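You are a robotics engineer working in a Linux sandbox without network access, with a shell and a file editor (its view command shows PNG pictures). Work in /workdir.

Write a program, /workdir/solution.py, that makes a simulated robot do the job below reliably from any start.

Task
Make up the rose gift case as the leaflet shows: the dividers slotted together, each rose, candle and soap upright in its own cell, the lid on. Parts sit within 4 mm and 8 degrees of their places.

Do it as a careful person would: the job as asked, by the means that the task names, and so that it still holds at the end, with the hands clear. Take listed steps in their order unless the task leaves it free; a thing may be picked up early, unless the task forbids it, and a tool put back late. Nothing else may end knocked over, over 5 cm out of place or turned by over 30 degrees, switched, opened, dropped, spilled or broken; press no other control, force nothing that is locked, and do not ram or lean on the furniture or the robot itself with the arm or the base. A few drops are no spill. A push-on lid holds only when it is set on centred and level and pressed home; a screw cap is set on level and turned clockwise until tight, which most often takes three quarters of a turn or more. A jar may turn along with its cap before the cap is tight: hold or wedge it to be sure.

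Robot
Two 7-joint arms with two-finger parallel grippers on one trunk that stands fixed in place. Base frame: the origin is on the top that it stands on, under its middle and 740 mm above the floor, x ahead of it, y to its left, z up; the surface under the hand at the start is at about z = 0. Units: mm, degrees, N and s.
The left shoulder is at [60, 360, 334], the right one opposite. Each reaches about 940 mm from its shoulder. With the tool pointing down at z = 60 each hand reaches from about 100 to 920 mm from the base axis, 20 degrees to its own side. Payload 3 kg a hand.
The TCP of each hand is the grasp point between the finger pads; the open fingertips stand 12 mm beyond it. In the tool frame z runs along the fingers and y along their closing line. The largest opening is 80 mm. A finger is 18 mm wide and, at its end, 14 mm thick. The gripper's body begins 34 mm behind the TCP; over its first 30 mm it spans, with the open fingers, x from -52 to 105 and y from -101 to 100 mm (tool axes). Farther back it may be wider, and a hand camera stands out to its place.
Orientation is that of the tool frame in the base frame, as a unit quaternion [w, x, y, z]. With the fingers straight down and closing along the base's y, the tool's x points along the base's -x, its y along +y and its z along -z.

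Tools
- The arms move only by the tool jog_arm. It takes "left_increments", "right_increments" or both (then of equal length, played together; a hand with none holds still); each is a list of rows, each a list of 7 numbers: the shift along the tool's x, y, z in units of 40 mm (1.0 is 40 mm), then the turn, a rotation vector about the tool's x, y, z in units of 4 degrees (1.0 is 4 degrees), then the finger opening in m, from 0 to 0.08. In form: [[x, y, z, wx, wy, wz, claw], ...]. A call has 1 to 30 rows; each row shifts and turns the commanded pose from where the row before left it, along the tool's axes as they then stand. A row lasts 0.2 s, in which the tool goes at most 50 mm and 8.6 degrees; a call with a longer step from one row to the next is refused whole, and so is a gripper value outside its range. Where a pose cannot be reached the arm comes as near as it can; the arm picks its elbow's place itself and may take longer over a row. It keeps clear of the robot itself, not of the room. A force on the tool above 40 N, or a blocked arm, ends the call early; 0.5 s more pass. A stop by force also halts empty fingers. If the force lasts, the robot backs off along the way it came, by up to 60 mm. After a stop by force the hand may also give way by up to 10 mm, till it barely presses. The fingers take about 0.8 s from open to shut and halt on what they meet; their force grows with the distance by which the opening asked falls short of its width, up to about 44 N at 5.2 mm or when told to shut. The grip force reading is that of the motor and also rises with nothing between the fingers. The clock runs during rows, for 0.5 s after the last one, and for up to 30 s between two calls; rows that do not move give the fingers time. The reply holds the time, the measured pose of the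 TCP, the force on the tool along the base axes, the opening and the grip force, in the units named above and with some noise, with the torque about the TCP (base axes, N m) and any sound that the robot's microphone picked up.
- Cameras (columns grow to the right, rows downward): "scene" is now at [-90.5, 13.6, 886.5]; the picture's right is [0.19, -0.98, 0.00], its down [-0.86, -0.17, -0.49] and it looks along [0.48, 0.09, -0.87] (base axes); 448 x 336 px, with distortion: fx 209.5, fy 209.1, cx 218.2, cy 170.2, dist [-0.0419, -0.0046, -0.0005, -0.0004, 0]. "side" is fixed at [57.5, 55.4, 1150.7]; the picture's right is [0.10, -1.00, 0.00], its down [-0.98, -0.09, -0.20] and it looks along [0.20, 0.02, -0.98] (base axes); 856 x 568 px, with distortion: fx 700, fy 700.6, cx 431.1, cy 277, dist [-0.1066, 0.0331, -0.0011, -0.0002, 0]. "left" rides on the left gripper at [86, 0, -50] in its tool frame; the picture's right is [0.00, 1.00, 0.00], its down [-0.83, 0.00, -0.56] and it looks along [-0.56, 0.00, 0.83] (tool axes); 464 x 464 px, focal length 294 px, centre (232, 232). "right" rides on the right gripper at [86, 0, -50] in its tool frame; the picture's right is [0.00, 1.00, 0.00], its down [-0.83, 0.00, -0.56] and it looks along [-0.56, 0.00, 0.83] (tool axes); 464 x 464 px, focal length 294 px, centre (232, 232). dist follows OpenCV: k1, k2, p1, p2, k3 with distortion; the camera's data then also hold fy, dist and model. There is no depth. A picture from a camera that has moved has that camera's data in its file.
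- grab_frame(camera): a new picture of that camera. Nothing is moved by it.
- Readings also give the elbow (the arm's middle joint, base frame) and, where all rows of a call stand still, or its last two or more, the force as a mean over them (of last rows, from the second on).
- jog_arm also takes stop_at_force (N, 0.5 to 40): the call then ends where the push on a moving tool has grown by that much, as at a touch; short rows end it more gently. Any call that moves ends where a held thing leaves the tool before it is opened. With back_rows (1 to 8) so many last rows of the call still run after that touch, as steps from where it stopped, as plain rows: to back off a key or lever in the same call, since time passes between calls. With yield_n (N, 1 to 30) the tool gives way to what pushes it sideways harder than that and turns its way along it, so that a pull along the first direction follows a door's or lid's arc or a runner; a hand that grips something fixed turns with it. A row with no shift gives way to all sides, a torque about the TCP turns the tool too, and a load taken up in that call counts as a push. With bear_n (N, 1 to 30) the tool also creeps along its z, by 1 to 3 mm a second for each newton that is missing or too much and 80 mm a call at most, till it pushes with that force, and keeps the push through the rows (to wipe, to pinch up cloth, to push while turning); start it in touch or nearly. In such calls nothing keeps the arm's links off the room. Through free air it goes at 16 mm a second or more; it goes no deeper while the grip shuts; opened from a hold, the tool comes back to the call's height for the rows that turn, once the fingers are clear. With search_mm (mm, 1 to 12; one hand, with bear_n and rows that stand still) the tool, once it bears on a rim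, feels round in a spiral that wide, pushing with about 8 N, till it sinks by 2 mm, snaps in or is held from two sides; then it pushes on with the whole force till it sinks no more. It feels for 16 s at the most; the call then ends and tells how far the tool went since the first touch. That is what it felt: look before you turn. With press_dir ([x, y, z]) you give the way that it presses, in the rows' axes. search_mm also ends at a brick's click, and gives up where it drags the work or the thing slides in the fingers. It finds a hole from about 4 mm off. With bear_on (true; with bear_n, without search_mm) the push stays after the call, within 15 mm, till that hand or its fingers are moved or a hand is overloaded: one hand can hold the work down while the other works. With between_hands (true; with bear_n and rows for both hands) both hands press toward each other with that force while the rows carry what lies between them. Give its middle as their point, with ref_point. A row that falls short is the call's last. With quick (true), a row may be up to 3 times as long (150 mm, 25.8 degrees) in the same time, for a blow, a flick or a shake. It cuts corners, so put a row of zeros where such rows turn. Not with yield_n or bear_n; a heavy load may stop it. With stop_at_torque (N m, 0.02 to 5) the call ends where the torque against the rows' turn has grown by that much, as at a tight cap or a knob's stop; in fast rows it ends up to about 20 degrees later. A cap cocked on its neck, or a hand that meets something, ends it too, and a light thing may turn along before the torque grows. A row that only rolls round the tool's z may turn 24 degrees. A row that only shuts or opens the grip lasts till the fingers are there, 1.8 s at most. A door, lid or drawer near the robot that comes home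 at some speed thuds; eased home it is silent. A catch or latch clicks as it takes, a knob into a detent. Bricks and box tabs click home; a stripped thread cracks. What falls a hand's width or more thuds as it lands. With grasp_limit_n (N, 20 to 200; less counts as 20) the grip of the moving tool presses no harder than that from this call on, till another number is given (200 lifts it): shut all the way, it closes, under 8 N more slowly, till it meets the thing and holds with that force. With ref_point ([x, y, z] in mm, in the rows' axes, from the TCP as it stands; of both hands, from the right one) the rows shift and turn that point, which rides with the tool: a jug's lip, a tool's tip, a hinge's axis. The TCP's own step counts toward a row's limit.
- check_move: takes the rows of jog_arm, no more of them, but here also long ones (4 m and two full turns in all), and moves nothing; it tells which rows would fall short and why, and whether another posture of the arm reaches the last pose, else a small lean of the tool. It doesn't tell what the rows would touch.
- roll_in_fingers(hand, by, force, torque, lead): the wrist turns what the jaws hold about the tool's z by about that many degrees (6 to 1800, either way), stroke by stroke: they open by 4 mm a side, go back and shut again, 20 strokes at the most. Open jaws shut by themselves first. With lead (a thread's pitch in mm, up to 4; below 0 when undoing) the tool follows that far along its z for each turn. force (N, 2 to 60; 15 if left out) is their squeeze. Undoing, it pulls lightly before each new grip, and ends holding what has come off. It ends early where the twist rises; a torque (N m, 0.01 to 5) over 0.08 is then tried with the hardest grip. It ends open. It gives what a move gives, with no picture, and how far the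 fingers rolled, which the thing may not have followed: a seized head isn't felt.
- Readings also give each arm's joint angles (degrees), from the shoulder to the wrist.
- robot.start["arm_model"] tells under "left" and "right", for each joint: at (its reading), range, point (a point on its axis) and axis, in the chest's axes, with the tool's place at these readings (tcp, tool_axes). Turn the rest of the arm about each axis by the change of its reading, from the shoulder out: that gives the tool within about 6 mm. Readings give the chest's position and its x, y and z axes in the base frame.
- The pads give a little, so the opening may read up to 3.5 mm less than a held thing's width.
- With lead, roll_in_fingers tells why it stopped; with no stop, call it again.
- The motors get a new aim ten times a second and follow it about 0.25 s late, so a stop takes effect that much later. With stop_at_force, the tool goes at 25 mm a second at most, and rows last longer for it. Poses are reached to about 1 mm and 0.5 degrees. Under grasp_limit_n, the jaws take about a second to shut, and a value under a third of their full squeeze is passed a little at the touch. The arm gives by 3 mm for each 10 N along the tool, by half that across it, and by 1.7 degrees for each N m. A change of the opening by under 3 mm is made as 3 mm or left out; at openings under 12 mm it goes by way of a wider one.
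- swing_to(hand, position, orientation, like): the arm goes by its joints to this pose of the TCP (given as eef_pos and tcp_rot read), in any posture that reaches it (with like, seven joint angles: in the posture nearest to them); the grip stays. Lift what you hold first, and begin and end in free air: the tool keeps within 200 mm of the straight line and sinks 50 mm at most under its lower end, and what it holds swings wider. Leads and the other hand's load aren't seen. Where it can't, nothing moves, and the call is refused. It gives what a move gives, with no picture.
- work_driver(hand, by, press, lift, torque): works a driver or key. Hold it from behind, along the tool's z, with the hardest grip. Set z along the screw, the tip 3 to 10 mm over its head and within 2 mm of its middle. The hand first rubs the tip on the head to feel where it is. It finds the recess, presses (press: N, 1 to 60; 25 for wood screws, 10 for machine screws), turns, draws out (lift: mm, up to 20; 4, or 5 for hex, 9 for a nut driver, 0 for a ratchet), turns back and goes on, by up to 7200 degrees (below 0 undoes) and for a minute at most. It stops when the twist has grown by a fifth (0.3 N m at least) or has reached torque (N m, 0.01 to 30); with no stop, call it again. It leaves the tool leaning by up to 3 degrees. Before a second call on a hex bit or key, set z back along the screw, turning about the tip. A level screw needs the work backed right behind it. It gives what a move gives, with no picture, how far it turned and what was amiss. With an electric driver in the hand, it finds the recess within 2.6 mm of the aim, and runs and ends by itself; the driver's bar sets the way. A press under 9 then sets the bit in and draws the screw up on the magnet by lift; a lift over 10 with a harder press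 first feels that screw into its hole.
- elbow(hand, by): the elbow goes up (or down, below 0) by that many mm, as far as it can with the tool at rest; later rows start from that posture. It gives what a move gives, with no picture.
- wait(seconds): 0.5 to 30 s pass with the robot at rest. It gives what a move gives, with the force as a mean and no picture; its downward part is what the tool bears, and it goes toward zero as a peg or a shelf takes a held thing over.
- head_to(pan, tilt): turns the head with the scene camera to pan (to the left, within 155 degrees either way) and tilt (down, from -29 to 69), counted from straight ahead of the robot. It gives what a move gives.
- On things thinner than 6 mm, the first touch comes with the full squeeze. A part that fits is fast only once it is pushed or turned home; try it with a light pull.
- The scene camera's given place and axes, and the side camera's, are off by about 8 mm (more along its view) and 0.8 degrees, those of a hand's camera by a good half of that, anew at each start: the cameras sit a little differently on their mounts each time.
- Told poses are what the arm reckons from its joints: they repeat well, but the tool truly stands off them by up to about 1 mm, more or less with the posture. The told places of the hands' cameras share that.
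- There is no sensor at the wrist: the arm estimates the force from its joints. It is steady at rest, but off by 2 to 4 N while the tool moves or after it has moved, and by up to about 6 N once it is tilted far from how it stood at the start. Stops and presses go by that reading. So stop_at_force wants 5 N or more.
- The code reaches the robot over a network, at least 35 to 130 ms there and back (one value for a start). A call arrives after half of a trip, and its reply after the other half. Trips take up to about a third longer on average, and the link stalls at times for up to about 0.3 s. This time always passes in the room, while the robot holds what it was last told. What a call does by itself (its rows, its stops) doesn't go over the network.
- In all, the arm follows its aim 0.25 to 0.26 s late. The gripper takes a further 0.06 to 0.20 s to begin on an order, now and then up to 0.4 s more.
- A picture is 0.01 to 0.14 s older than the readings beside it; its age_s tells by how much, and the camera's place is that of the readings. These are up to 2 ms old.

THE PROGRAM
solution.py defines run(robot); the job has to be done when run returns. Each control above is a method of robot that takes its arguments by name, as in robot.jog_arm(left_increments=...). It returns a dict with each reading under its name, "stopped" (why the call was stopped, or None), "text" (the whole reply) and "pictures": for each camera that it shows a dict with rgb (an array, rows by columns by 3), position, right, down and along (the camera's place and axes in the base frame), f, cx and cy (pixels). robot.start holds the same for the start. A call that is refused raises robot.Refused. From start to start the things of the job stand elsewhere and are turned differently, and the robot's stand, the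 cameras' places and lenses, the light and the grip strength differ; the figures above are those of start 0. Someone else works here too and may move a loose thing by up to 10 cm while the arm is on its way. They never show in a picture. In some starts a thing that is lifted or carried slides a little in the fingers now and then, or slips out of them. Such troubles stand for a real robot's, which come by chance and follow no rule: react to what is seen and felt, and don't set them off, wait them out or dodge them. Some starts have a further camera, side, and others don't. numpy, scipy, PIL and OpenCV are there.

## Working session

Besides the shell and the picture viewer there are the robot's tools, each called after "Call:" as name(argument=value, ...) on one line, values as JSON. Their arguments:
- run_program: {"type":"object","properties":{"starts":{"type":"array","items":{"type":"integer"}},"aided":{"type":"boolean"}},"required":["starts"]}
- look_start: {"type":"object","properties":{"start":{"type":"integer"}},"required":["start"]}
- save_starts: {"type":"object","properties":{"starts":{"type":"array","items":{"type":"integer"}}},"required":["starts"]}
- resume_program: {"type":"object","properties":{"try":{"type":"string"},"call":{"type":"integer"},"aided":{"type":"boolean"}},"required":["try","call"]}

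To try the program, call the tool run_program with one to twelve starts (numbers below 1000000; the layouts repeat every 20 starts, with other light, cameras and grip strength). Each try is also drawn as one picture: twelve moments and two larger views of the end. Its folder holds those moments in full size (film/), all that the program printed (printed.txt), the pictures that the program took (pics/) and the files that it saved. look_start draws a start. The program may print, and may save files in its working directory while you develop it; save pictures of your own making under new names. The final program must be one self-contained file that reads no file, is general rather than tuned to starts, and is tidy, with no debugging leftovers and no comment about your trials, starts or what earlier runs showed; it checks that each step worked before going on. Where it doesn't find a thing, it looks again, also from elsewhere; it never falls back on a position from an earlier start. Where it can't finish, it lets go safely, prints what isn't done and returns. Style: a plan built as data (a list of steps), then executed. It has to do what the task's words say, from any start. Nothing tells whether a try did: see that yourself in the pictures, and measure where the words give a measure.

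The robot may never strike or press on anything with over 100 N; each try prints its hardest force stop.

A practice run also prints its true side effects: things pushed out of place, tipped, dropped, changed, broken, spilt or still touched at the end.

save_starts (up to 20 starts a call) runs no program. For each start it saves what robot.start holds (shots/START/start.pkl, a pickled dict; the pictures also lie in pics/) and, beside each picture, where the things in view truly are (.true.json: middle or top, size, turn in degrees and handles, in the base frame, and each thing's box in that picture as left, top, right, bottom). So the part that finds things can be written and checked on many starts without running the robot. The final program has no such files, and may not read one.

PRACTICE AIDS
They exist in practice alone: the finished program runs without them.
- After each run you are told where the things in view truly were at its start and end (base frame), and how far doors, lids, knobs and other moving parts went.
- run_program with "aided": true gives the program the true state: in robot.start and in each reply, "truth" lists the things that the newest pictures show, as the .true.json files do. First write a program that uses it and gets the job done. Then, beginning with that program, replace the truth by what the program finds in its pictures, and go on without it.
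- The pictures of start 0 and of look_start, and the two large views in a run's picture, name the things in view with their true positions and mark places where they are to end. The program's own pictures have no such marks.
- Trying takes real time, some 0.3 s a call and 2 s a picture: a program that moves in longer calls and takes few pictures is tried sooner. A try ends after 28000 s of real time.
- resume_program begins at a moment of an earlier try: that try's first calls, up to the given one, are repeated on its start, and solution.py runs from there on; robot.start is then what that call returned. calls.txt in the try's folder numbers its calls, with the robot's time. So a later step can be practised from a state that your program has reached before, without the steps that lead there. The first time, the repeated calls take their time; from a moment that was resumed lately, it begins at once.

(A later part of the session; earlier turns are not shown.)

```bash
cd /workdir; sed -n 351,700p src/f_job.py; cat src/z_dev.py x/drop.py x/d.py
```

```text
        arm.move(shifted(arm.aim, 12 * UP), speed=40)
        arm.move(shifted(arm.aim, 50 * UP))
        self.check_grip()

    @staticmethod
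    def grips(arm, thing):
        least, most = handling_of(thing).widths
        return least < arm.width < most

    def check_grip(self):
        if not self.grips(self.arm, self.held):
            raise Lost(f'the {self.held.kind} has slipped out')

    def note_hold(self, thing, hold):
        self.held, self.hold = thing, hold
        self.arm.load = boxes_around(carry(inverse(hold), surface_points(thing.kind))) if thing else NO_BOXES

    def in_hand(self):
        """The held thing where it now is."""
        return Thing(self.held.kind, self.arm.tool @ inverse(self.hold))

    # ---- putting down

    def places(self, step):
        """A function that gives the ways to set a part, held somehow, at its place in the case."""
        scene = self.scene
        place, clutter = step.frame(scene.one('case')), scene.clutter(*scene.all(*DIVIDERS) * (step.kind in PROFILES))

        def ways(arm, hold):
            spins = (0, 180)
            if step.kind in PROFILES:
                spins = [side * bearing(CELL) + flip - bearing(-hold[:3, 0]) for side in (1, -1) for flip in spins]
            options = [Option(0, over(place @ pose(rot=turn(2, spin)) @ hold), spin=spin) for spin in spins]
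            return clutter.let_through(options, HANDLING[step.kind].opening, 0.5)

        return ways

    def spare_places(self, thing, tilts=(0,), away_from=NO_POINTS):
        """As `places`, but for a free spot and for each of some tilts in turn; see `resting`."""
        frames, rooms = self.scene.free_places(thing, away_from)
        spins = pose(rot=turn(2, np.arange(0, 360, 45 if thing.kind in PROFILES else 180)))
        clutter, noise = self.scene.clutter(thing), self.random.normal(0, 2.5, len(frames))
        nearness = -0.03 * norm(frames[:, :3, 3] - thing.middle())

        def ways(arm, hold):
            options = []
            for tilt in tilts:
                scores = nearness + (0.15 if tilt else 0.03) * rooms - tilt
                tools = frames[:, None] @ (spins @ resting(thing.kind, hold, tilt) @ hold)
                wrists = (tools @ (0, 0, -WRIST_TO_TCP, 1))[..., :2] - arm.chain.shoulder[:2]
                costs = 0.04 * np.abs(norm(wrists) - 480) - (scores + noise)[:, None]
                options += [Option(scores[k], over(tools[k, spin]))
                            for k, spin in zip(*np.unravel_index(np.argsort(costs, None)[:160], costs.shape))]
            return clutter.let_through(options, handling_of(thing).opening + 8, 4)

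        return ways

    def carry_to(self, places):
        arm, clutter = self.arm, self.scene.clutter()
        option = arm.reach_any(arm.rank_onward(arm.posture, places(arm, self.hold), clutter, count=6), clutter)
        self.check_grip()
        return option

    def release(self, wider=0.0):
        arm, thing, opening = self.arm, self.in_hand(), handling_of(self.held).opening + wider
        thing.fallen = thing.kind in DIVIDERS and tilt_of(thing.frame) > 30
        self.scene.things.append(thing)
        self.note_hold(None, None)
        arm.grip(opening)
        arm.move(toward(arm.aim)[0], speed=80)
        return thing

    def put_down(self, places):
        """Sets the held thing down at a free spot."""
        arm, tool = self.arm, self.carry_to(places).way[1]
        LOG('put down at', tool[:3, 3], tilt_of(tool))
        SNAP(arm, 'put down')
        arm.move(shifted(tool, 16 * UP), speed=70)
        left = arm.feel(-46 * UP, 8, speed=12)
        LOG('left', left - 30)
        self.release(wider=8)

    def empty_hand(self):
        if self.held:
            self.put_down(self.spare_places(self.held, (0, *self.tilts_for(self.held))))

    def let_go(self):
        """Lowers the held thing where it is until it rests on something, and opens the hand."""
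        if self.held:
            self.arm.feel(-self.arm.tool[2, 3] * UP, 8)
            self.release()

    # ---- clearing up what lies or has fallen

    @staticmethod
    def tilts_for(thing):
        """The ways other than upright that a thing may be put down without being the worse for it."""
        return [tilt for tilt in (90, 180) if tilt < tilt_of(thing.frame) + 55]

    def clear_up(self, things):
        """Brings one of some things a stage nearer to standing upright on a free spot."""
        first, tilts = things[0], self.tilts_for(things[0])
        if not (self.set_aside(things) or self.turn_over(first) or self.make_room(things)
                or any(self.set_aside([first], [tilt]) for tilt in tilts) or self.make_room([first], tilts)
                or first.kind in DIVIDERS and first.fallen and self.drag(first)):
            if first.fallen:
                self.scene.forget(first)
            raise Trouble(f'neither hand can get at the {first.kind}')

    def set_aside(self, things, tilts=(0,), away_from=NO_POINTS):
        """Sets the first of some things that a hand can get at on a free spot; returns whether it did."""
        for thing in things:
            places = self.spare_places(thing, tilts, away_from)
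            if self.take([thing], places):
                self.put_down(places)
                return True
        return False

    def make_room(self, things, tilts=(0,), depth=1):
        """Moves what is most in the way of the best pick on a clear table, or in its way; returns whether it did."""
        others = [thing for thing in self.scene.all('lid', *PROFILES)
                  if thing not in things and (things[0].fallen or not thing.step)]
        for _, pick in self.choose(things, self.spare_places(things[0], tilts), others)[:1]:
            tool, boxes = pick.way[1], np.vstack([HAND_BOXES, finger_boxes(handling_of(pick.thing).opening)])
            gaps = {thing: box_gaps(boxes, carry(inverse(tool), thing.points())).min() for thing in others}
            near = sorted([thing for thing in others if gaps[thing] < 60], key=gaps.get)
            for thing in filter(is_lying, near[:2]):
                self.scene.look_closely(self.looker(thing.middle()), thing)
            return (self.set_aside(near, (0,), np.vstack([carry(tool, box_corners(boxes)), pick.thing.points()]))
                    or any(self.make_room([thing], depth=depth - 1) for thing in near[:2 * depth]))
        return False

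    def drag(self, thing):
        """Presses on a divider that the fingers cannot get around and draws it into the open; returns if it did."""
        clutter = self.scene.clutter(thing)
        options = clutter.let_through([replace(option, score=option.score + 2 * self.jitter())
                                       for option in drags_of(thing, clutter)], 0, 1)
        for arm in (self.arm, self.other(self.arm)):
            for option in arm.rank(options, clutter, count=3):
                _, start, end = option.way
                self.use(arm).grip(0)
                if arm.reach(option.way, self.scene.clutter()):
                    self.scene.forget(thing)
                    arm.move(shifted(start, 8 * UP), speed=60)
                    arm.feel(-25 * UP, 6, speed=10)
                    arm.jog(arm.rows([shifted(arm.aim, (end - start)[:3, 3])], speed=25), bear_n=7)
                    arm.aim = arm.tool
                    arm.move(over(arm.aim)[0])
                    return True
        return False

    def offers(self, arm, hold):
        """The ways to hold a divider out by one end so that the other hand can take the other end from its top."""
        taker, options, clutter = self.other(arm), [], self.scene.clutter()
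        outward = hold[0, 3] * np.sign(hold[0, 0])
        grip = pose(rot=turn(2, 180 * (hold[0, 3] < 0))) @ pose((min(outward - 120, -58), 0, 22), pointing_down(0))
        for x, lean, yaw in product((380, 450), (45, 90), (0, 180)) if outward > 44 else ():
            tool = pose((x, 0, 300), turn(0, -taker.side * lean) @ pointing_down(yaw))
            for score, _ in taker.stances([tool @ pose(-APPROACH * UP), tool], clutter)[:1]:
                options.append(Option(score, [tool @ inverse(grip) @ hold], hold=grip))
        return best_first(option for option in options if option.way[0][2, 2] < 0.1)

    def turn_over(self, thing):
        """Stands a divider that is flat or upside down on a free spot, by way of both hands; returns whether it did."""
        if not (thing.kind in DIVIDERS and tilt_of(thing.frame) > 50 and self.take([thing], self.offers)):
            return False
        giver, taker, grip = self.arm, self.other(self.arm), self.carry_to(self.offers).hold
        offered, upright = self.in_hand(), Thing(thing.kind, pose(thing.middle() * (1, 1, 0)))
        way, clutter = [offered.frame @ grip @ pose(-APPROACH * UP), offered.frame @ grip], self.scene.clutter()
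        taker.neighbour = giver.body()
        taker.grip(HANDLING['fallen divider'].opening)
        try:
            taker.reach_any([Option(0, way)], Clutter(np.vstack([clutter.points, offered.points()]), clutter.room))
            taker.move(way[1], speed=25, stop_at_force=8)
            SNAP(taker, 'hand over')
            taker.grip(0, grasp_limit_n=handling_of(upright).force)
            if not self.grips(taker, upright):
                raise Trouble(f'the fingers did not shut on the {thing.kind}')
            self.note_hold(None, None)
            self.arm = taker
            self.note_hold(upright, grip)
        finally:
            idle = self.other(self.arm)
            idle.grip(idle.width + 16)
            idle.move(idle.aim @ pose(-APPROACH * UP), speed=80)
            self.rest(idle)
        self.empty_hand()
        self.rest(taker)
        return True

    # ---- setting a part in the case

    def measure_hold(self):
        """Takes a picture of the held thing and notes how it sits in the fingers; returns the picture."""
        arm, kind = self.arm, self.held.kind
        view = arm.look()
        if kind not in DIVIDERS:
            return view
        for lift in (28, 28, 0):
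            shift = near_end_shift(view, kind, self.in_hand().frame, 18)
            LOG('shift', shift)
            if shift is not None and (abs(shift) < 4 or abs(self.hold[0, 3]) < 30):
                self.note_hold(self.held, pose((-shift, 0, 0)) @ self.hold)
                return view
            if lift:
                arm.move(shifted(arm.aim, lift * UP))
                view = arm.look()
        if shift is None:
            return view
        raise Trouble(f'the {kind} does not sit well in the fingers')

    def hover_over(self, step):
        """Brings the held thing over its place and measures both anew; returns the tool's pose at that place."""
        scene, arm = self.scene, self.arm
        for _ in range(3):
            spin = self.carry_to(self.places(step)).spin
            if scene.track_case([self.measure_hold()], [] if step.kind == 'lid' else self.in_hand().solids()):
                return step.frame(scene.one('case')) @ pose(rot=turn(2, spin)) @ self.hold
            arm.move(shifted(arm.aim, 60 * UP))
            scene.find_case(arm)
        raise Trouble('the case does not stay in sight')

    def set_in(self, step):
        """Lowers the held thing onto its place and lets go of it. A divider that sticks is tried a bit to each side."""
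        arm, tool = self.arm, self.hover_over(step)
        for nudge in (0, 1.5, -1.5) if step.kind in DIVIDERS else (0,):
            above = shifted(tool, CLEAR * UP + nudge * self.in_hand().frame[:3, 0])
            arm.move(above, speed=60)
            arm.settle(above)
            arm.feel(-(CLEAR + 4 * (step.kind == 'lid')) * UP, 8, speed=15)
            LOG('lowered', arm.force, arm.tool[:3, 3] - tool[:3, 3])
            self.check_grip()
            if arm.tool[2, 3] - tool[2, 3] < 11:
                self.release().step = step
                return
        raise Trouble(f'the {step.kind} does not go in')

    def placed(self, step):
        return next((thing for thing in self.scene.things if thing.step == step), None)

    def check(self, step, leeway=0.0):
        """Measures a part that was set in the case; unless it is at its place, it has to come out again."""
        scene, thing = self.scene, self.placed(step)
        self.done.discard(step)
        spot = [*CELL * step.cell, LID_SEAT + LID_TOP if step.kind == 'lid' else CASE_TOP]
        arm = self.looker(thing.middle()) if self.failures else self.arm
        views = scene.inspect(arm, spot, *((145, 0) if step.kind in PROFILES else (220, 140)))
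        place = step.frame(scene.one('case'))
        frame = scene.measure_placed(step.kind, place, views)
        if frame is None:
            scene.forget(thing)
            raise Trouble(f'the {step.kind} is not to be seen at its place')
        thing.frame = frame
        LOG('offset', offset_from(place, thing))
        if offset_from(place, thing) > HANDLING[step.kind].slack + leeway:
            thing.step, thing.fallen = None, True
            raise Trouble(f'the {step.kind} is off its place')
        self.done.add(step)

    # ---- the steps

    def attempt(self, step):
        """Works toward a step: does it, or clears away one thing that keeps it from being done."""
        self.empty_hand()
        if self.scene.fallen():
            return self.clear_up(self.scene.fallen()[:1])
        if any(self.search(kind) for kind in {*self.scene.last_seen, 'lid', step.kind} if self.is_missing(kind)):
            for thing in self.scene.fallen():
                if thing.kind == step.kind in DIVIDERS and offset_from(step.frame(self.scene.one('case')), thing) < 7:
                    thing.step, thing.fallen = step, False  # it has dropped into its grooves
            return
        if not self.placed(step):
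            for earlier in PLAN:
                if step.kind == 'lid' and earlier.kind in PROFILES and self.scene.one('lid'):
                    self.check(earlier, leeway=0.7)
            things = self.find(step.kind)
            if things[0].fallen or is_lying(things[0]) or not self.take(things, self.places(step)):
                return self.clear_up(things)
            self.set_in(step)
        self.check(step)
        self.failures = 0

    def recover(self, trouble):
        """Notes if the held thing is gone, and takes the hand up out of whatever went wrong."""
        arm = self.arm
        self.failures += 1
        if self.held and (isinstance(trouble, Lost) or not self.grips(arm, self.held)):
            self.doubted.add(self.held.kind)
            self.scene.forget(self.in_hand())
            self.note_hold(None, None)
        if arm.tool[2, 3] < 130:
            arm.move(shifted(arm.aim, min(130 - arm.tool[2, 3], 70) * UP), speed=60)

    def tries(self, what, action, *arguments):
        """Does something and returns whether it went through; if not, says why and backs out of it."""
        try:
            action(*arguments)
            return True
        except (Trouble, ValueError, IndexError, self.robot.Refused) as trouble:
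            print(f'{what}: {trouble}')
            LOG('TROUBLE', trouble, '' if isinstance(trouble, Trouble) else traceback.format_exc())
            with suppress(Trouble, self.robot.Refused):
                self.recover(trouble)
            return False

    def to_do(self):
        return [step for step in PLAN if step not in self.done]

    def work(self):
        if not any(self.tries('first look', self.prepare) for _ in range(3)):
            return
        tries = dict.fromkeys(PLAN, 0)
        while self.to_do() and tries[self.to_do()[0]] < TRIES_A_STEP:
            step = self.to_do()[0]
            tries[step] += 1
            LOG('=====', step)
            self.tries(step, self.attempt, step)

    def finish(self):
        """Leaves the hands empty and clear of the work."""
        if not self.tries('putting down', self.empty_hand):
            self.tries('letting go', self.let_go)
        self.tries('going to rest', self.rest, self.arm)


def run(robot):
    job = Job(robot)
    job.work()
    job.finish()
    print('Not done: ' + ', '.join(map(str, job.to_do())) if job.to_do() else 'The gift case is made up.')

import pickle, time, traceback, base64, zlib
np.set_printoptions(linewidth=250, suppress=True, precision=1)
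_LOG = open('log.txt', 'w'); _DATA = []; _STATES = []; _STATE = dict(n=0, truth=None, t=0, call=0)
def LOG(*a):
    print(*[round(float(x), 2) if isinstance(x, (float, np.floating)) else x for x in a], file=_LOG, flush=True)
def SNAP(arm, tag):
    _STATE['tag'] = tag; return arm.look()
class Spy:
    def __init__(s, r): s._r = r; s.start = r.start; s.Refused = r.Refused
    def __getattr__(s, n):
        f = getattr(s._r, n)
        def g(**k):
            try: o = f(**k)
            except Exception as e:
                LOG('  ##', n, 'REFUSED', e); raise
            _STATE['call'] += 1
            h = k.get('hand') or ('left' if 'left_increments' in k else 'right')
            if o.get('truth'): _STATE['truth'] = o['truth']
            if n == 'check_move':
                if 'short' in o['text']: LOG('  ##', n, o['text'][:150])
            elif n not in ('grab_frame', 'wait'):
                LOG('  ##', _STATE['call'], n[:5], h[0], o['time_s'], np.array(o[h + '_eef_pos']), np.round(o[h + '_joint angles']).astype(int), len(k.get(h + '_increments', [])), 'F', np.array(o[h + '_force']), 'w', o[h + '_width'], o['stopped'] or '', o['text'][o['text'].find('sound'):][:60] if 'sound' in o['text'] else '')
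            return o
        return g
def _plain(t): return (t.kind, t.frame.copy(), t.step and (t.step.kind, t.step.cell), t.fallen)
_look = Arm.look
def look(self):
    _STATE['truth'] = None
    v = _look(self); tag = _STATE.pop('tag', None) or '/'.join(f.name for f in traceback.extract_stack()[-7:-1] if f.name not in ('run', 'views_of', 'go_look', '<listcomp>', 'tries', 'work', 'attempt_'))
    job = _STATE['job']; v.number = len(_DATA)
    _DATA.append(dict(tag=tag, hand=self.name, pic=v.picture, tool=v.tool, width=v.width, lens=self.lens.copy(), cast=self.cast.copy(), truth=_STATE['truth'],
                      things=[_plain(t) for t in job.scene.things], held=job.held and (job.held.kind, job.hold.copy())))
    LOG('  pic', v.number, tag)
    return v
Arm.look = look
_vinit = View.__init__
def vinit(self, picture, arm): self.picture = picture; _vinit(self, picture, arm)
View.__init__ = vinit
_ARM = ('neighbour', 'load', 'lens', 'cast', 'aim', 'opening', 'tool', 'posture', 'width')
def _dump(job):
    s = job.scene
    return dict(call=_STATE['call'], pic=len(_DATA), things=[_plain(t) for t in s.things], room=s.room.copy(), mat=s.mat.astype('f2'), wood=s.wood.astype('f2'),
                arms=[{k: np.copy(getattr(a, k)) for k in _ARM} for a in job.arms], arm=job.arms.index(job.arm), last_seen=dict(s.last_seen), done=[(t.kind, t.cell) for t in job.done], dropped=set(job.doubted), failures=job.failures,
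                held=job.held and _plain(job.held), hold=job.hold, start={k: v for k, v in job.robot.start.items() if k not in ('pictures', 'truth', 'text')})
def _restore(job, d):
    s = job.scene; mk = lambda t: Thing(t[0], t[1], t[2] and Step(*t[2]), *t[3:])
    s.things = [mk(t) for t in d['things']]; s.room = d['room']; s.mat = d['mat'].astype('f4'); s.wood = d['wood'].astype('f4')
    for a, e in zip(job.arms, d['arms']):
        for k in _ARM: setattr(a, k, e[k] if e[k].ndim else float(e[k]))
    job.arm = job.arms[d['arm']]; s.last_seen = d.get('last_seen', {}); job.done = {Step(*t) for t in d['done']} if 'done' in d else {t.step for t in s.things if t.step}; job.doubted = d.get('dropped', set()); job.failures = d.get('failures', 0); job.held = d['held'] and mk(d['held']); job.hold = d['hold']
def MARK(job, tag=''):
    _STATES.append(_dump(job)); LOG('  state', len(_STATES) - 1, 'call', _STATE['call'], tag)
_attempt = Job.attempt
def attempt_(self, step): MARK(self); return _attempt(self, step)
Job.attempt = attempt_
RESUME = None
_jinit = Job.__init__
def jinit(self, robot):
    _STATE['job'] = self
    if RESUME:
        d = pickle.loads(zlib.decompress(base64.b64decode(RESUME))); robot.start = d['start']; _STATE['call'] = d['call']
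    _jinit(self, robot)
    if RESUME: _restore(self, d); self.prepare = lambda: None
Job.__init__ = jinit
MAIN = run
def run(robot):
    t0 = time.process_time(); spy = Spy(robot)
    try: MAIN(spy)
    except BaseException:
        LOG(traceback.format_exc()); print(traceback.format_exc()[-600:])
    finally:
        LOG('cpu', time.process_time() - t0)
        for d in _DATA:
            p = dict(d['pic']); p['rgb'] = cv2.imencode('.png', np.asarray(p['rgb']))[1]; d['pic'] = p
        pickle.dump(dict(data=_DATA, states=_STATES, start={k: v for k, v in spy.start.items() if k != 'pictures'}), open('data.pkl', 'wb'))

_INJ = dict(f=None)
_jog = Arm.jog
def jog(self, rows, **o):
    f = _INJ['f']
    if f is not None and _INJ.get('on') and len(rows) > 3 and f < 1:
        n = int(f * len(rows)); wide = min(80, self.width + 10); _INJ['f'] = None
        rows = rows[:n] + [r[:6] + [wide / 1000] for r in rows[n:n + 3]] + [[0.] * 6 + [wide / 1000]] * 2
        _jog(self, rows); self.aim = self.tool; self.grip(0); LOG('INJECTED at', self.tool[:3, 3], f)
        raise Lost('injected drop')
    return _jog(self, rows, **o)
Arm.jog = jog
_carry = Job.carry_to
def carry_to(self, options):
    if _INJ['f'] is None or _INJ['f'] > 0:
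        _INJ['on'] = True
        try: o = _carry(self, options)
        finally: _INJ['on'] = False
    if _INJ['f'] is not None:
        _INJ['f'] = None; a = self.arm
        a.move(shifted(a.aim, _INJ.get('off', np.zeros(3))) @ pose(rot=turn(1, _INJ.get('tip', 0))))
        a.grip(a.width + 10); a.grip(0); LOG('INJECTED at hover', _INJ.get('off'))
        raise Lost('injected drop')
    return o
Job.carry_to = carry_to
def _rng(robot): return np.random.default_rng(int(abs(robot.start['left_eef_pos'][0] * 10 + robot.start['right_eef_pos'][1] * 1000)))
_set_in = Job.set_in; _SEEN = set(); _P = {}
def set_in(self, step):
    rng = _INJ.setdefault('rng', _rng(self.robot))
    if step not in _SEEN and rng.random() < _P.get(step.kind, 0):
        _INJ['f'] = rng.uniform(*_P.get('f', (-0.25, 1.15))); _INJ['off'] = rng.normal(0, 4, 3) * (1, 1, 0)
    _SEEN.add(step)
    return _set_in(self, step)
Job.set_in = set_in

_P.update(dict.fromkeys(PROFILES, 0.35), lid=1.0)
```

```bash
cd /workdir; sed -n 1,330p src/d_vision.py
```

```text
# ---------------------------------------------------------------- pictures

TINTS = {  # 100 log(red / green) and 100 log(blue / green), which shade does not change
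    'wood': (17, -27), 'mat': (21, -16), 'wax': (4, -14), 'white': (0, -2), 'slate': (-3, 10),
    'purple': (23, 43), 'red': (70, 10), 'green': (-30, -45), 'gold': (25, -60)}
BODY_TINTS = {'red rose': ('red',), 'white rose': ('white', 'wax'), 'candle': ('wax', 'white'), 'soap': ('purple',),
              **dict.fromkeys(DIVIDERS, ('wood',))}
FOOT_TINTS = {'red rose': ('green',), 'white rose': ('green',), 'candle': ('gold',), 'soap': (),
              **dict.fromkeys(DIVIDERS, ())}
TINTS_OF = {kind: BODY_TINTS[kind] + FOOT_TINTS[kind] for kind in BODY_TINTS}


def blurred(picture):
    return cv2.GaussianBlur(picture['rgb'].astype(np.float32), (0, 0), 0.7)


def tint_of(rgb):
    return 100 * np.log((rgb[..., ::2] + 4) / (rgb[..., 1:2] + 4))


def sample(image, pixels):
    """The values of an image at some pixels, 0 outside it."""
    grid = np.ascontiguousarray(pixels, np.float32)
    grid = grid.reshape(len(grid), -1, 2)
    return cv2.remap(image, grid, None, cv2.INTER_LINEAR).reshape(pixels.shape[:-1] + image.shape[2:])


def edge_field(image, faint=0.04):
    """For each pixel, twice the angle of the slope there, as a complex number whose size is near 1 at a clear edge."""
    down, across = np.gradient(image, axis=(0, 1))
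    slopes = (across + 1j * down) ** 2
    return slopes.sum(2) / (np.abs(slopes).sum(2) + faint ** 2)


class View:
    """A picture from the camera on a hand."""

    def __init__(self, picture, arm):
        self.arm, self.tool, self.width = arm, arm.tool, arm.width
        self.told = pose(picture['position'], np.array([picture[axis] for axis in ('right', 'down', 'along')]).T)
        self.focal, self.centre = picture['f'], np.array([picture['cx'], picture['cy']]) - 0.5
        self.rgb = blurred(picture)
        self.blue = self.rgb[..., 2].copy()
        self.gold = 30 * (np.sqrt(self.rgb[..., 1] + 4) - np.sqrt(self.blue + 4))
        self.tint = tint_of(self.rgb)
        self.refresh()

    def refresh(self):
        """Applies what is known of the camera's true place and colour cast."""
        self.camera = self.told @ small_pose(self.arm.lens)
        self.eye = self.camera[:3, 3]
        gaps = norm(self.tint[..., None, :] - np.float32(self.arm.cast + np.array(list(TINTS.values()))))
        self.labels = gaps.argmin(-1).astype(np.uint8)
        fingers = self.covered([carry(self.tool, box_corners([box])) for box in finger_boxes(self.width)], 8)
        self.free = 1 - fingers

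    def align(self, seen, true):
        """Shifts the camera so that what it shows at one pose comes to lie at another."""
        self.camera = true @ inverse(seen) @ self.camera
        self.eye = self.camera[:3, 3]

    def pixels(self, points):
        """Pixels of points that are given in the camera's frame."""
        return self.centre + self.focal * points[..., :2] / np.maximum(points[..., 2:], 1.0)

    def project(self, points):
        return self.pixels(carry(inverse(self.camera), points))

    def covered(self, solids, margin):
        """The pixels that some convex solids, given by their points, cover."""
        mask = np.zeros(self.blue.shape, np.uint8)
        for solid in solids:
            hull = cv2.convexHull(self.project(solid).clip(-4000, 4000).astype(np.int32))
            cv2.fillConvexPoly(mask, hull, 1)
            cv2.polylines(mask, [hull], True, 1, 2 * margin + 1)
        return mask.astype(np.float32)

    def clear_of(self, solids):
        """The pixels that show neither the fingers nor some solids."""
        return self.free * (1 - self.covered(solids, 2))

    def mask(self, *tints):
        return np.float32([name in tints for name in TINTS])[self.labels]

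    def shows(self, points):
        points = np.atleast_2d(points)
        return (sample(self.free, self.project(points)) > 0.99) & self.overlooks(points)

    def overlooks(self, points):
        """Whether some points are near enough, or seen steeply enough, to tell what stands there."""
        sights = self.eye - points
        return norm(sights[..., :2]) < np.maximum(1.15 * sights[..., 2], 250)


def colour_cast(views):
    """How far a camera shifts the tints, judged by the table top."""
    tints, cast = np.vstack([view.tint[::4, ::4].reshape(-1, 2) for view in views]), np.zeros(2)
    for _ in range(6):
        offsets = np.vstack([tints - TINTS['wood'], tints - TINTS['mat']])
        cast = np.median(offsets[norm(offsets - cast) < 6], axis=0)
    return cast


class Chart:
    """A grid over the table, onto which pictures are laid."""

    def __init__(self, step, low=(90.0, -800.0), high=(720.0, 800.0)):
        self.step = step
        self.places = np.stack(np.meshgrid(*(np.arange(a, b, step) for a, b in zip(low, high)), indexing='ij'), -1)

    def lay(self, views, image_of, z, hidden=()):
        """The mean of some images over a level plane, and where any of them shows it past some solids."""
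        points = np.dstack([self.places, np.full(self.places.shape[:2], z)])
        total, count = np.zeros((2,) + points.shape[:2], np.float32)
        for view in views:
            pixels = view.project(points)
            weight = sample(view.clear_of(hidden), pixels) * view.overlooks(points)
            total += weight * sample(image_of(view), pixels)
            count += weight
        return total / np.maximum(count, 1e-3), np.minimum(count, 1)

    def mean_over(self, layer, points):
        """For each place, the mean of a layer over some points laid out around that place."""
        cells = np.round(points[:, :2] / self.step).astype(int)
        reach = np.abs(cells).max(0)
        kernel = np.zeros(2 * reach + 1, np.float32)
        np.add.at(kernel, tuple((cells + reach).T), 1 / len(points))
        return cv2.filter2D(layer, -1, kernel, borderType=cv2.BORDER_CONSTANT)

    def best_places(self, rate, yaws, count=1, apart=25.0):
        """The level frames that rate highest, with their ratings; `rate` gives a layer for each rotation."""
        ratings = np.array([rate(turn(2, yaw)) for yaw in yaws])
        best, found = ratings.max(0), []
        for _ in range(count):
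            cell = np.unravel_index(best.argmax(), best.shape)
            found.append((best[cell], pose([*self.places[cell], 0], turn(2, yaws[ratings[:, *cell].argmax()]))))
            best[norm(self.places - self.places[cell]) < apart] = -np.inf
        return found


# ---------------------------------------------------------------- fitting parts with straight edges

ROUNDED = -1.0


def make_marks(points, along, outward, style=0.0):
    """Points on an edge of a part, each with the edge's direction and the way to its darker side.

    With a width as `style` they lie on a bright line instead; a ROUNDED edge is sharp only as a skyline."""
    points = np.atleast_2d(points)
    return np.c_[points, np.tile([*along, *outward, style], (len(points), 1))]


def rectangle_marks(half, z, sign=1, style=0.0):
    ends = corners(half, z)
    return np.vstack([make_marks(line_points(a, b, 4)[2:-2], unit(b - a), sign * np.cross(unit(b - a), UP), style)
                      for a, b in zip(np.roll(ends, 1, axis=0), ends)])


def match_marks(view, image, free, seen, marks, reach):
    """Searches an image across each mark; `seen` is the part's pose in the camera's frame.

    Returns which marks are in sight, which of them were found, where, and their normals."""
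    points, along, outward, style = np.split(marks, [3, 6, 9], axis=1)
    local = carry(seen, points)
    pixels = view.pixels(local)
    normals = unit(view.pixels(carry(seen, points + 0.5 * along)) - pixels)[:, ::-1] * [1, -1]
    normals[np.sum((view.pixels(carry(seen, points + 0.5 * outward)) - pixels) * normals, 1) < 0] *= -1
    offsets = np.arange(-reach, reach + 0.1, 0.25)

    def profile(shift):
        return sample(image, pixels[:, None] + (offsets + shift)[..., None] * normals[:, None])

    half = np.maximum(style * view.focal / np.maximum(local[:, 2:], 30) / 2, 1.0)
    crest = (profile(1 - half) + profile(half - 1) - profile(-1 - half) - profile(half + 1)) / 2
    strength = np.where(style > 0, crest, profile(-1.0) - profile(1.0))
    best = strength.argmax(1)
    middle = np.clip(best, 1, len(offsets) - 2)
    before, peak, after = (strength[np.arange(len(best)), middle + k] for k in (-1, 0, 1))
    shifts = offsets[middle] + 0.125 * (before - after) / np.minimum(before - 2 * peak + after, -1e-6)
    shown = (local[:, 2] > 20) & (sample(free, pixels + np.array([-4, 4])[:, None, None] * normals).min(0) > 0.99)
    shown &= (style[:, 0] != ROUNDED) | (np.sum(outward @ seen[:3, :3].T * unit(local), 1) > 0.25)
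    return shown, shown & (best == middle) & (peak > 6), pixels + shifts[:, None] * normals, normals


@dataclass
class Fit:
    values: np.ndarray
    shown: np.ndarray  # for each view and mark, whether the mark is in sight
    met: np.ndarray  # and whether it lies on an edge

    def shares(self):
        return self.met.sum(1) / np.maximum(self.shown.sum(1), 1)


def fit_marks(views, channel, marks, seen, spread, reaches, hidden=()):
    """Fits some values, which start at 0 and may be off by `spread`, so that marks lie on the edges seen.

    `seen(values, view)` is the part's pose in that view's camera frame."""
    values, spread = np.zeros(len(spread)), np.array(spread, float)
    frees = [view.clear_of(hidden) for view in views]

    def errors(x):
        return [np.sum((view.pixels(carry(seen(x, view), marks[:, :3])) - pixels) * normals, 1)
                for view, (_, _, pixels, normals) in zip(views, matches)]

    for reach in reaches:
        matches = [match_marks(view, getattr(view, channel), free, seen(values, view), marks, reach)
                   for view, free in zip(views, frees)]
        used = np.concatenate([match[1] for match in matches])
        for _ in range(4):
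            error = np.concatenate(errors(values))
            slopes = np.array([np.concatenate(errors(values + 0.01 * axis)) - error
                               for axis in np.eye(len(values))]) / 0.01
            weighted = slopes * used / (1 + (error / (0.25 * reach + 0.2)) ** 2)
            values = values - np.linalg.solve(weighted @ slopes.T + np.diag(spread ** -2.0),
                                              weighted @ error + values * spread ** -2.0)
    return Fit(values, np.array([match[0] for match in matches]),
               np.array([match[1] for match in matches]) & (np.abs(errors(values)) < 1.5))


def level_change(values):
    """A pose from a shift in x and y and a turn about z."""
    return pose([values[0], values[1], 0], turn(2, values[2]))


CASE_MARKS = np.vstack([rectangle_marks(np.add(CASE_RIM, 0.3), CASE_TOP, style=ROUNDED),
                        rectangle_marks(np.subtract(CASE_INSIDE, 0.3), CASE_TOP, -1)])
LID_MARKS = np.vstack([rectangle_marks(LID_FRAME, z, style=2.5) for z in (3.2, LID_TOP - 1.8)])


def spot_case(views):
    """Where the case about is, by its white rim."""
    chart = Chart(3.0)
    blue, _ = chart.lay(views, lambda view: view.blue / (cv2.blur(view.blue, (41, 41)) + 10), CASE_TOP)
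    inside, rim, outside = (ring_points(np.add(CASE_INSIDE, grown), 0, 2) for grown in (-9, 3.5, 13))

    def rate(rot):
        return 3 * chart.mean_over(blue, rim @ rot.T) - chart.mean_over(blue, np.vstack([inside, outside, outside])
                                                                         @ rot.T) * 3

    return chart.best_places(rate, np.arange(0, 180, 3))[0][1]


def both_ways(frame):
    """A frame and the same turned by a quarter, as a rough look may mistake a box's length for its width."""
    return [frame, frame @ pose(rot=turn(2, 90))]


def fit_level(views, marks, frame, spread, reaches, hidden=()):
    """Shifts and turns a part in its own plane until its marks lie on the edges seen."""
    fit = fit_marks(views, 'blue', marks, lambda x, view: inverse(view.camera) @ frame @ level_change(x),
                    spread, reaches, hidden)
    return frame @ level_change(fit.values), fit


def fit_free(views, channel, marks, frame, spread, reaches, hidden=()):
    """As `fit_level`, but in all six ways that a part can move."""
    fit = fit_marks(views, channel, marks, lambda x, view: inverse(view.camera) @ frame @ small_pose(x),
                    spread, reaches, hidden)
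    return frame @ small_pose(fit.values), fit


def best_fit(results):
    """Of some results that each end in a fit, the one with the most marks met."""
    return max(results, key=lambda result: result[-1].met.sum())


def refit_case(view, frame, hidden):
    """Where one close picture shows the case, or None if that is not within a few mm of a frame."""
    found, fit = fit_free([view], 'blue', CASE_MARKS, frame, [20, 20, 0.3, 0.1, 0.1, 10], (8, 4, 3, 3), hidden)
    along = np.abs(CASE_MARKS[:, 3]) > 0.5
    share = min(fit.met[0, sides].sum() / (fit.shown[0, sides].sum() + 8) for sides in (along, ~along))
    LOG('case', fit.values, share)
    return found if share > 0.5 and difference(found, frame)[0] < 6 else None


def fit_lens(views, guess):
    """The case's frame and the error of the camera's mounting, fitted together from a guess of that error; or None."""
    def seen(x, view):
        return inverse(view.told @ small_pose(guess + x[3:])) @ frame @ level_change(x)

    for each in views:
        each.camera = each.told @ small_pose(guess)
    for frame in both_ways(spot_case(views[:2])):
        fit = fit_marks(views, 'blue', CASE_MARKS, seen, [20, 20, 10, 6, 6, 10, 1, 1, 1], (14, 10, 7, 5, 3, 2, 2))
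        if fit.shares().min() > 0.8:
            return frame @ level_change(fit.values), guess + fit.values[3:]
    return None


def pad_marks(opening):
    """The marks on the edges of the finger pads that the camera sees, in the tool's frame."""
    edge, marks = opening / 2 + 9.4, []
    for side in (1, -1):
        marks += [make_marks(line_points((9, side * edge, -3), (9, side * edge, 8), 0.6), UP, (0, -side, 0)),
                  make_marks(line_points((9, side * (edge - 7), 10.1), (9, side * (edge - 1.5), 10.1), 0.3),
                             (0, 1, 0), -UP)]
    return np.vstack(marks)


def refine_lens(views):
    """The error of the camera's mounting, with what the case tells little of taken from where the fingers show."""
    view = copy(views[0])
    view.gray, view.free = np.mean([each.rgb.mean(2) for each in views], 0), np.ones_like(view.free)

    def change(x):
        return about(view.tool[:3, 3], pose(x[:3], turn(2, x[3])))

    fit = fit_marks([view], 'gray', pad_marks(view.width), lambda x, _: inverse(view.camera) @ change(x) @ view.tool,
                    [3, 3, 3, 2], (10, 6, 3, 2))
    lens = inverse(view.told) @ inverse(change(fit.values)) @ view.camera
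    LOG('pads', fit.values, fit.shares())
    return np.r_[lens[:3, 3], rotation_vector(lens[:3, :3])] if fit.shares()[0] > 0.8 else view.arm.lens


def spot_leaflet(views):
    """Where the leaflet's foot is, by its edge against the table."""
    chart = Chart(4.0, high=(760.0, 800.0))
    paper, seen = chart.lay(views, lambda view: view.mask('white', 'wax', 'slate'), 0)
    paper = (paper - 0.5) * seen
    sheet = sheet_points((12, LEAFLET_HALF - 4), 0, 4)
    beside = np.vstack([sheet_points((12, 10), 0, 4) + (16, side * (LEAFLET_HALF + 22), 0) for side in (1, -1)])

    def rate(rot):
        return (chart.mean_over(paper, (sheet + (14, 0, 0)) @ rot.T) - 0.2 * chart.mean_over(paper, beside @ rot.T)
                - chart.mean_over(paper, (sheet * (0.5, 1, 1) - (8, 0, 0)) @ rot.T))
```

```bash
cd /workdir; sed -n 331,600p src/d_vision.py; cat dev.py off.py lg.sh
```

```text
    return chart.best_places(rate, np.arange(-20, 21, 2))[0]


def spot_lid(views, z):
    """Where the lid about is, by its gold frame and knob, if it stands at that height."""
    chart = Chart(3.0)
    ridges, _ = chart.lay(views, lambda view: cv2.blur(view.gold, (3, 3)) - cv2.blur(view.gold, (15, 15)), z + LID_TOP)
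    gold, _ = chart.lay(views, lambda view: view.mask('gold'), z + KNOB_TOP - 5)
    knob = chart.mean_over(gold, sheet_points((6, 6), 0, 3))
    frame = ring_points(LID_FRAME, 0, 2)
    rating, place = chart.best_places(lambda rot: chart.mean_over(ridges.clip(-10, 20), frame @ rot.T) / 15 + knob,
                                      np.arange(0, 180, 3))[0]
    return rating, shifted(place, z * UP)


def fit_lid(views, heights, tilts):
    """The frame of the lid, if some pictures show it near one of some heights and tilts; else None."""
    guesses = []
    for rating, rough in (spot_lid(views, z) for z in heights):
        if rating > 0.9 and all(view.shows(rough[:3, 3])[0] for view in views[:2]):
            guesses += [frame @ about(LID_TOP * UP, small_pose([0, 0, 0, *tilt, 0]))
                        for frame in both_ways(rough) for tilt in tilts]
    if not guesses:
        return None
    frame, fit = best_fit([fit_free(views, 'gold', LID_MARKS, guess, [10, 10, 6, 5, 5, 10], (11, 7, 4, 3, 2))
                           for guess in guesses])
    LOG('lid', frame[:3, 3], tilt_of(frame), fit.met.sum(), fit.shown.sum())
    return frame if fit.met.sum() > max(0.5 * fit.shown.sum(), 150) else None


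def edge_marks(half):
    """The marks along a divider's top edge, up to some distance from its middle."""
    return make_marks(line_points((-half, 0, DIVIDER_HEIGHT), (half, 0, DIVIDER_HEIGHT), 2),
                      (1, 0, 0), (0, 1, 0), DIVIDER_THICKNESS)


def spot_edges(views, z, hidden):
    """The rough frames of what may be dividers that stand at a height, by their bright top edges."""
    def ridges(view):
        crests = cv2.morphologyEx(np.log(view.blue + 10), cv2.MORPH_TOPHAT, np.ones((9, 9), np.uint8))
        return cv2.blur(np.minimum(crests, 0.5) * view.clear_of(hidden), (3, 3))

    chart, line = Chart(3.0, high=(600.0, 800.0)), line_points((-84, 0, 0), (84, 0, 0), 1)
    layer, _ = chart.lay(views, ridges, z + DIVIDER_HEIGHT)
    places = chart.best_places(lambda rot: chart.mean_over(layer, line @ rot.T), np.arange(0, 180, 3), count=12)
    return [shifted(frame, z * UP) for rating, frame in places if rating > 0.12]


def measure_divider(views, frame):
    """The divider whose top edge runs near a frame's x axis, if two pictures show all of it; else None."""
    frame = fit_free(views, 'blue', edge_marks(60), frame, [0.1, 10, 2, 0.01, 0.01, 5], (7, 4, 3))[0]
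    frame, marks, lit = pose([*frame[:2, 3], ground_near(frame[2, 3])], turn(2, yaw_of(frame))), edge_marks(140), []
    for view in views:
        own, fit = fit_level([view], edge_marks(60), frame, [0.1, 3, 1], (4, 2))
        if fit.met.mean() > 0.7:
            fit = fit_level([view], marks, own, [0.1, 0.3, 0.1], (2,))[1]
            lit.append(fit.met[0] - 0.5 * fit.shown[0])
    if len(lit) < 2:
        return None
    rating, kind, middle = max((np.mean(lit, 0)[np.abs(marks[:, 0] - middle) < half].sum(), kind, middle)
                               for kind, half in DIVIDERS.items() for middle in np.arange(-49.5, 50))
    return Thing(kind, frame @ pose((middle, 0, 0))) if 0.33 < rating / DIVIDERS[kind] else None


def near_end_shift(view, kind, frame, reach):
    """How far a divider that is seen edge on lies shifted along its length, or None if its end doesn't show."""
    eye = carry(inverse(frame), view.eye)
    end = np.sign(eye[0])
    outline_points = DIVIDER_END + (DIVIDERS[kind], 0)
    along, up = outline_points[np.argmax((outline_points[:, 0] - end * eye[0]) / (eye[2] - outline_points[:, 1]))]
    shifts, window = np.arange(-reach, reach, 0.2), 7
    points = np.array([[(end * (along + shift), across, up) for shift in shifts] for across in (0, -3, 3)])
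    pixels = view.project(carry(frame, points))
    middle, left, right = np.where(sample(view.free, pixels) > 0.99, sample(view.gold, pixels), np.nan)
    drops = [np.convolve(line, np.repeat([-1, 1], window) / window, 'valid')
             for line in (middle, (middle - np.maximum(left, right)).clip(0))]
    drops = np.nan_to_num(np.minimum(*drops))
    return end * (shifts[drops.argmax() + window] - 0.1) if drops.max() > 8 else None


def refit_divider(view, kind, frame):
    """The frame of a standing divider that is seen edge on, and the share of its edge that was found."""
    frame, fit = fit_level([view], edge_marks(DIVIDERS[kind] - 4), frame, [0.1, 4, 2], (14, 8, 4, 3))
    shift = near_end_shift(view, kind, frame, 18)
    LOG('divider', fit.values, fit.met.sum(), fit.shown.sum(), shift)
    return frame @ pose((shift or 0, 0, 0)), fit.shares()[0]


def fit_sunk_divider(views, kind, seat, hidden):
    """The frame of a divider in or on its grooves, or None. Either of its ends may be stuck on the rim."""
    half, guesses = DIVIDERS[kind], []
    for lifts in ((0, 0), (10, 10), (25, 25), (25, 0), (0, 25)):
        guesses.append(seat @ pose(np.mean(lifts) * UP, turn(1, np.degrees((lifts[0] - lifts[1]) / (2 * half)))))
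    frame, fit = best_fit([fit_free(views, 'blue', edge_marks(half - 8), guess, [0.1, 2, 6, 0.1, 4, 1], (6, 3, 2),
                                    hidden) for guess in guesses])
    LOG('sunk', (inverse(seat) @ frame)[:3, 3], rotation_vector((inverse(seat) @ frame)[:3, :3]), fit.shares(), fit.shown.sum(1))
    return frame if fit.shares().min() > 0.45 else None


# ---------------------------------------------------------------- fitting round parts

def spread_directions(count):
    heights = 1 - (np.arange(count) + 0.5) * 2 / count
    return turn(2, np.arange(count) * 137.508)[:, :, 0] * np.sqrt(1 - heights ** 2)[:, None] + heights[:, None] * UP


AXES = np.vstack([UP, spread_directions(900)])
STANDING_FIRST = 0.08 * (AXES[:, 2] < 1) + 0.15 * (AXES[:, 2] < -0.2)


def standing_along(axis, middle):
    """The frame of a round part with that axis and that middle."""
    rot = Rotation.align_vectors([axis], [UP])[0].as_matrix()
    return pose(middle - WAIST * axis, rot)


def outline(view, kind, middle, hidden=()):
    """Planes through the camera that touch a round part near a place: rows of a normal and an offset."""
    sight = middle - view.eye
    across = standing_along(unit(sight), middle)[:3, :2].T
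    rays, radii = turn(2, np.arange(0, 360, 6))[:, :2, 0], np.arange(0, 42, 0.4)
    pixels = view.project(middle + radii[:, None] * (rays @ across)[:, None])
    inside = sample(view.mask(*TINTS_OF[kind]), pixels)
    banded = sample(view.mask(*FOOT_TINTS[kind]), pixels)
    last = np.cumsum((inside + 2.5 * banded)[:, :-12] - 0.5, 1).argmax(1)
    others = view.mask(*{'red', 'purple', 'green'} - set(TINTS_OF[kind]))
    clear = sample(view.clear_of(hidden) * (1 - others), pixels) > 0.7
    each = np.arange(len(rays))
    good = (last > 15) & (last < len(radii) - 14) & clear[each, last] & clear[each, last + 7]
    good &= inside[each, last + 7] < 0.5
    extents = np.where(good, (radii[last] + 0.2) * (rays @ rays.T), -np.inf)
    farthest = extents.argmax(1)
    sure = (good & np.roll(good, 1) & np.roll(good, -1))[farthest] & (np.sum(rays * rays[farthest], 1) > 0.75)
    normals = unit(rays[sure] @ across * norm(sight) - extents.max(1)[sure, None] * unit(sight))
    return np.c_[normals, normals @ view.eye]


def overhang(kind, cosines, above=0.0):
    """How far a round part, above some height, reaches from its middle at these cosines to its axis."""
    heights, radii = PROFILES[kind].T
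    cosines = np.clip(cosines, -1, 1)[..., None]
    return ((np.maximum(heights, above) - WAIST) * cosines + radii * np.sqrt(1 - cosines ** 2)).max(-1)


def body_share(views, kind, frame):
    """How much of a round part's outline, as far as it is in sight, is filled with its body's tint."""
    areas = [view.covered([Thing(kind, frame).points()], 0) * view.free for view in views]
    filled = sum((area * view.mask(*BODY_TINTS[kind])).sum() for area, view in zip(areas, views))
    return filled / max(np.sum(areas), 1)


def side_share(views, kind, frame, z):
    """How much of a round part's side shows its body's tint at a height, or 0.5 if none of it is in sight."""
    shares = [0.5]
    normals = circle_points(1, 0, 24) @ frame[:3, :3].T
    points = carry(frame, z * UP) + normals * np.interp(z, *PROFILES[kind].T)
    for view in views:
        facing = view.shows(points) & (np.sum(unit(view.eye - points) * normals, 1) > 0.35)
        shares += list(sample(view.mask(*BODY_TINTS[kind]), view.project(points))[facing])
    return np.mean(shares)


def fit_round(views, kind, middle, hidden, axis=None):
    """The frame of a round part near a place on the table or a mat, and its misfit in mm. Its axis may be known."""
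    axes, bias = (AXES, STANDING_FIRST) if axis is None else (np.array([axis]), 0)
    shaded = 9.0 * bool(FOOT_TINTS[kind])  # so much of its foot may be missed
    frame, misfit = None, np.inf
    for _ in range(2):
        planes = np.vstack([outline(view, kind, middle, hidden) for view in views])
        count = len(planes)
        if count < 20:
            return None, np.inf
        planes = np.vstack([planes] + [(0, 0, -1, 0)] * 6)
        normals, room = planes[:, :3], planes[:, 3] - planes[:, :3] @ middle
        most = overhang(kind, axes @ normals.T)
        least = overhang(kind, axes @ normals.T, above=shaded)
        least[:, count:] = most[:, count:]
        most[:, count:] += MAT_TOP
        likeliest = np.where(np.arange(len(planes)) < count, most - 0.2 * (most - least), np.nan)
        shifts = np.zeros((len(axes), 3))
        for step in range(7):
            spans = room - shifts @ normals.T
            errors = spans - np.clip(spans, least, most)
            errors += 0.35 * np.nan_to_num(spans - errors - likeliest)
            weights = 1 / (1 + errors ** 2 * (step > 0))
            weighted = weights[..., None] * normals
            shifts += np.linalg.solve(weighted.transpose(0, 2, 1) @ normals + 0.02 * np.eye(3),
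                                      np.einsum('anj,an->aj', weighted, errors)[..., None])[..., 0]
        costs = bias - np.log(weights).mean(1)
        rated = []
        for k in distinct(axes, costs):
            frame = standing_along(axes[k], middle + shifts[k])
            banded = side_share(views, kind, frame, 8) - side_share(views, kind, frame, 28)
            rated.append((costs[k] + 0.3 * banded * bool(FOOT_TINTS[kind]), k))
        best = min(rated)[1]
        middle = middle + shifts[best]
        frame, misfit = standing_along(axes[best], middle), np.percentile(np.abs(errors[best]), 75)
    return frame, misfit


def distinct(axes, costs, count=4):
    """The cheapest axes that lie well apart."""
    costs, found = costs.copy(), []
    while len(found) < count and np.isfinite(costs).any():
        found.append(costs.argmin())
        costs[axes @ axes[found[-1]] > 0.8] = np.inf
    return found


RINGS = {  # seen from above: the outline's height, radius and raggedness, the weight of rings within, the least rating
    'candle': (38.5, 19.3, 0.6, 0, 0.6), 'soap': (27, 21.2, 1.0, 0, 0.5),
    'red rose': (32, 19.4, 1.2, 0, 0.5), 'white rose': (32, 19.8, 1.2, 0.6, 0.29)}


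def fit_in_cell(view, kind, place):
    """The frame of a round part that stands upright near a place, by a picture from about above; or None."""
    z, radius, ragged, within, least = RINGS[kind]
    steps = np.arange(-80, 81) * 0.4
    grid = np.stack(np.meshgrid(steps, steps, z), -1)[:, :, 0]
    pixels, radii = view.project(carry(place, grid)), norm(grid[..., :2])
    tinted = cv2.GaussianBlur(sample(view.mask(*BODY_TINTS[kind]), pixels), (0, 0), 3)
    image = np.log(sample(view.rgb, pixels) + 8) if 'white' in BODY_TINTS[kind] else tinted[..., None]
    slopes = edge_field(image)
    rim, inner = np.exp(-0.5 * ((radii - radius) / ragged) ** 2), ((radii > 3) & (radii < 17)) / (radii + 1)
    rings = ((1 - within) * rim / rim.sum() + within * inner / inner.sum()) * np.exp(
        2j * np.arctan2(grid[..., 1], grid[..., 0]))
    rating = sum(cv2.filter2D(part(slopes), -1, part(rings)) for part in (np.real, np.imag)) * (radii < 12)
    best = np.unravel_index(rating.argmax(), rating.shape)
    filled = tinted[norm(grid - grid[best]) < 15].mean()
    LOG('in cell', kind, grid[best][:2], rating[best], filled)
    return place @ pose(grid[best] * (1, 1, 0)) if rating[best] > least and filled > 0.6 else None


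def spot_rounds(views, kind, hidden, room):
    """The rough middles of the round parts of about a kind's tint that some views show past some solids."""
    chart = Chart(3.0, (90.0, room[0, 1] + 30), room[1, :2] - 30)
    disc = np.vstack([circle_points(radius, 0, 12) for radius in (3, 7, 11, 14)])
    layer, _ = chart.lay(views, lambda view: view.mask(*TINTS_OF[kind]), WAIST + 10, hidden)
    rating = chart.mean_over(layer, disc) - 0.7 * chart.mean_over(layer, circle_points(36, 0, 40))
    return [frame[:3, 3] + (WAIST + 6) * UP
            for value, frame in chart.best_places(lambda _: rating, [0], count=7, apart=32) if value > 0.4]


def pale_kind(views, middle, hidden):
    """Whether a pale part is a candle, smooth with a gold band, or the white rose, creased with a green foot."""
    creases, foot = [0.0], 0.0
    for view in views:
        near = view.covered([middle + 30 * spread_directions(60)], 0) * view.clear_of(hidden) > 0
        light = np.log(view.blue + 10)
        pale = cv2.erode(view.mask('white', 'wax'), np.ones((5, 5), np.uint8)) > 0
        creases += list(np.abs(light - cv2.GaussianBlur(light, (0, 0), 1.5))[near & pale])
        foot += (view.mask('green') - view.mask('gold'))[near].sum() / max(near.sum(), 1) / len(views)
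    return 'white rose' if np.median(creases) + 0.2 * foot > 0.02 else 'candle'
import pickle,glob,time,sys
for f in("a_geom","b_motion","c_parts","d_vision","d2_fallen","e_scene"): exec(open(f'src/{f}.py').read())
from mont import mont
np.set_printoptions(linewidth=200,suppress=True,precision=2)
def LOG(*a): pass
class FA:
    def __init__(s): s.lens=np.zeros(6);s.cast=np.zeros(2)
def load(r):
    D=pickle.load(open(r,'rb'));A={'left':FA(),'right':FA()};V={'left':[],'right':[]}
    for d in D['data']:
        a=A[d['hand']];a.tool=d['tool'];a.width=d['width'];v=View(d['pic'],a);v.tag=d['tag'];v.raw=d['pic']['rgb'];V[d['hand']].append(v)
    T={}
    for t in D['truth']: T.setdefault(t['name'],[]).append(t)
    return A,V,T
def tagged(V,*t): return [v for v in V if v.tag in t]
RUNS=sorted(glob.glob('runs/00[56]*/data.pkl'))
def dots(im,v,P,c=(0,255,0),k=1):
    for p in (v.project(P)+.5)*k-.5:
        if abs(p).max()<3000: cv2.circle(im,tuple((p*8).round().astype(int)),4,c,-1,shift=3)
def bgr(v,k=1): return cv2.resize(v.raw[...,::-1],None,fx=k,fy=k,interpolation=cv2.INTER_CUBIC)
def loadcal(r):
    cal=pickle.load(open('v/cal.pkl','rb'));A,V,T=load(r)
    for h in A:
        A[h].cast,A[h].lens,c=cal[r,h]
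        for v in V[h]: v.refresh()
    return A,V,T,c
def crop(v,P,mm,size=300,pts=None):
    c=v.project(np.array(P,float));z=norm(v.eye-P);k=size/(mm*294/z)
    M=np.array([[k,0,size/2-k*c[0]],[0,k,size/2-k*c[1]]]);im=cv2.warpAffine(v.raw[...,::-1],M,(size,size),flags=cv2.INTER_CUBIC)
    if pts is not None:
        for p in (v.project(pts)-c)*k+size/2: cv2.circle(im,tuple((p*8).round().astype(int)),5,(0,255,0),-1,shift=3)
    return im
PAL=np.array([(90,160,210),(60,70,110),(160,255,255),(255,255,255),(200,150,130),(255,60,170),(0,0,255),(0,160,0),(0,140,255)],'u1')
def labcrop(v,P,mm,size=300,pts=None):
    raw=v.raw;v.raw=PAL[v.labels][...,::-1].copy();v.raw[v.free<.5]//=2;im=crop(v,P,mm,size,pts);v.raw=raw;return im
def rep(run):
    D=pickle.load(open(glob.glob(f'runs/{run}/data.pkl')[0],'rb'))
    class L(list):
        def __getitem__(s,k):
            if isinstance(k,slice): return [s[i] for i in range(*k.indices(len(s)))]
            d=list.__getitem__(s,k)
            if 'v' not in d:
                a=FA();a.tool=d['tool'];a.width=d['width'];a.name=d['hand']
                last=[e for e in D['data'] if e['hand']==d['hand']][-1];a.lens=last['lens'];a.cast=last['cast']
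                p=dict(d['pic']);p['rgb']=cv2.imdecode(p['rgb'],1);v=View(p,a);v.raw=p['rgb'];v.tag=d['tag'];v.truth=d['truth'] or [];v.things=[Thing(*t) for t in d['things']];v.held=d['held'];v.n=k;d['v']=v
            return d['v']
    return L(D['data'])
def solids(v,*k): return [t.points() for t in v.things if t.kind in k]
exec(open('dev.py').read());exec(open('src/f_job.py').read())
def SNAP(*a): pass
_z=open('src/z_dev.py').read();exec(_z[_z.index('_ARM ='):_z.index('def MARK')])
class FakeRobot:
    class Refused(Exception): pass
def state(run,n):
    d=pickle.load(open(f'runs/{run}/data.pkl','rb'))['states'][n];r=FakeRobot();r.start=d['start'];j=Job(r);_restore(j,d);return j
grep -v -e '##' -e '  pic' runs/$1/log.txt | cut -c1-${2:-170}
```

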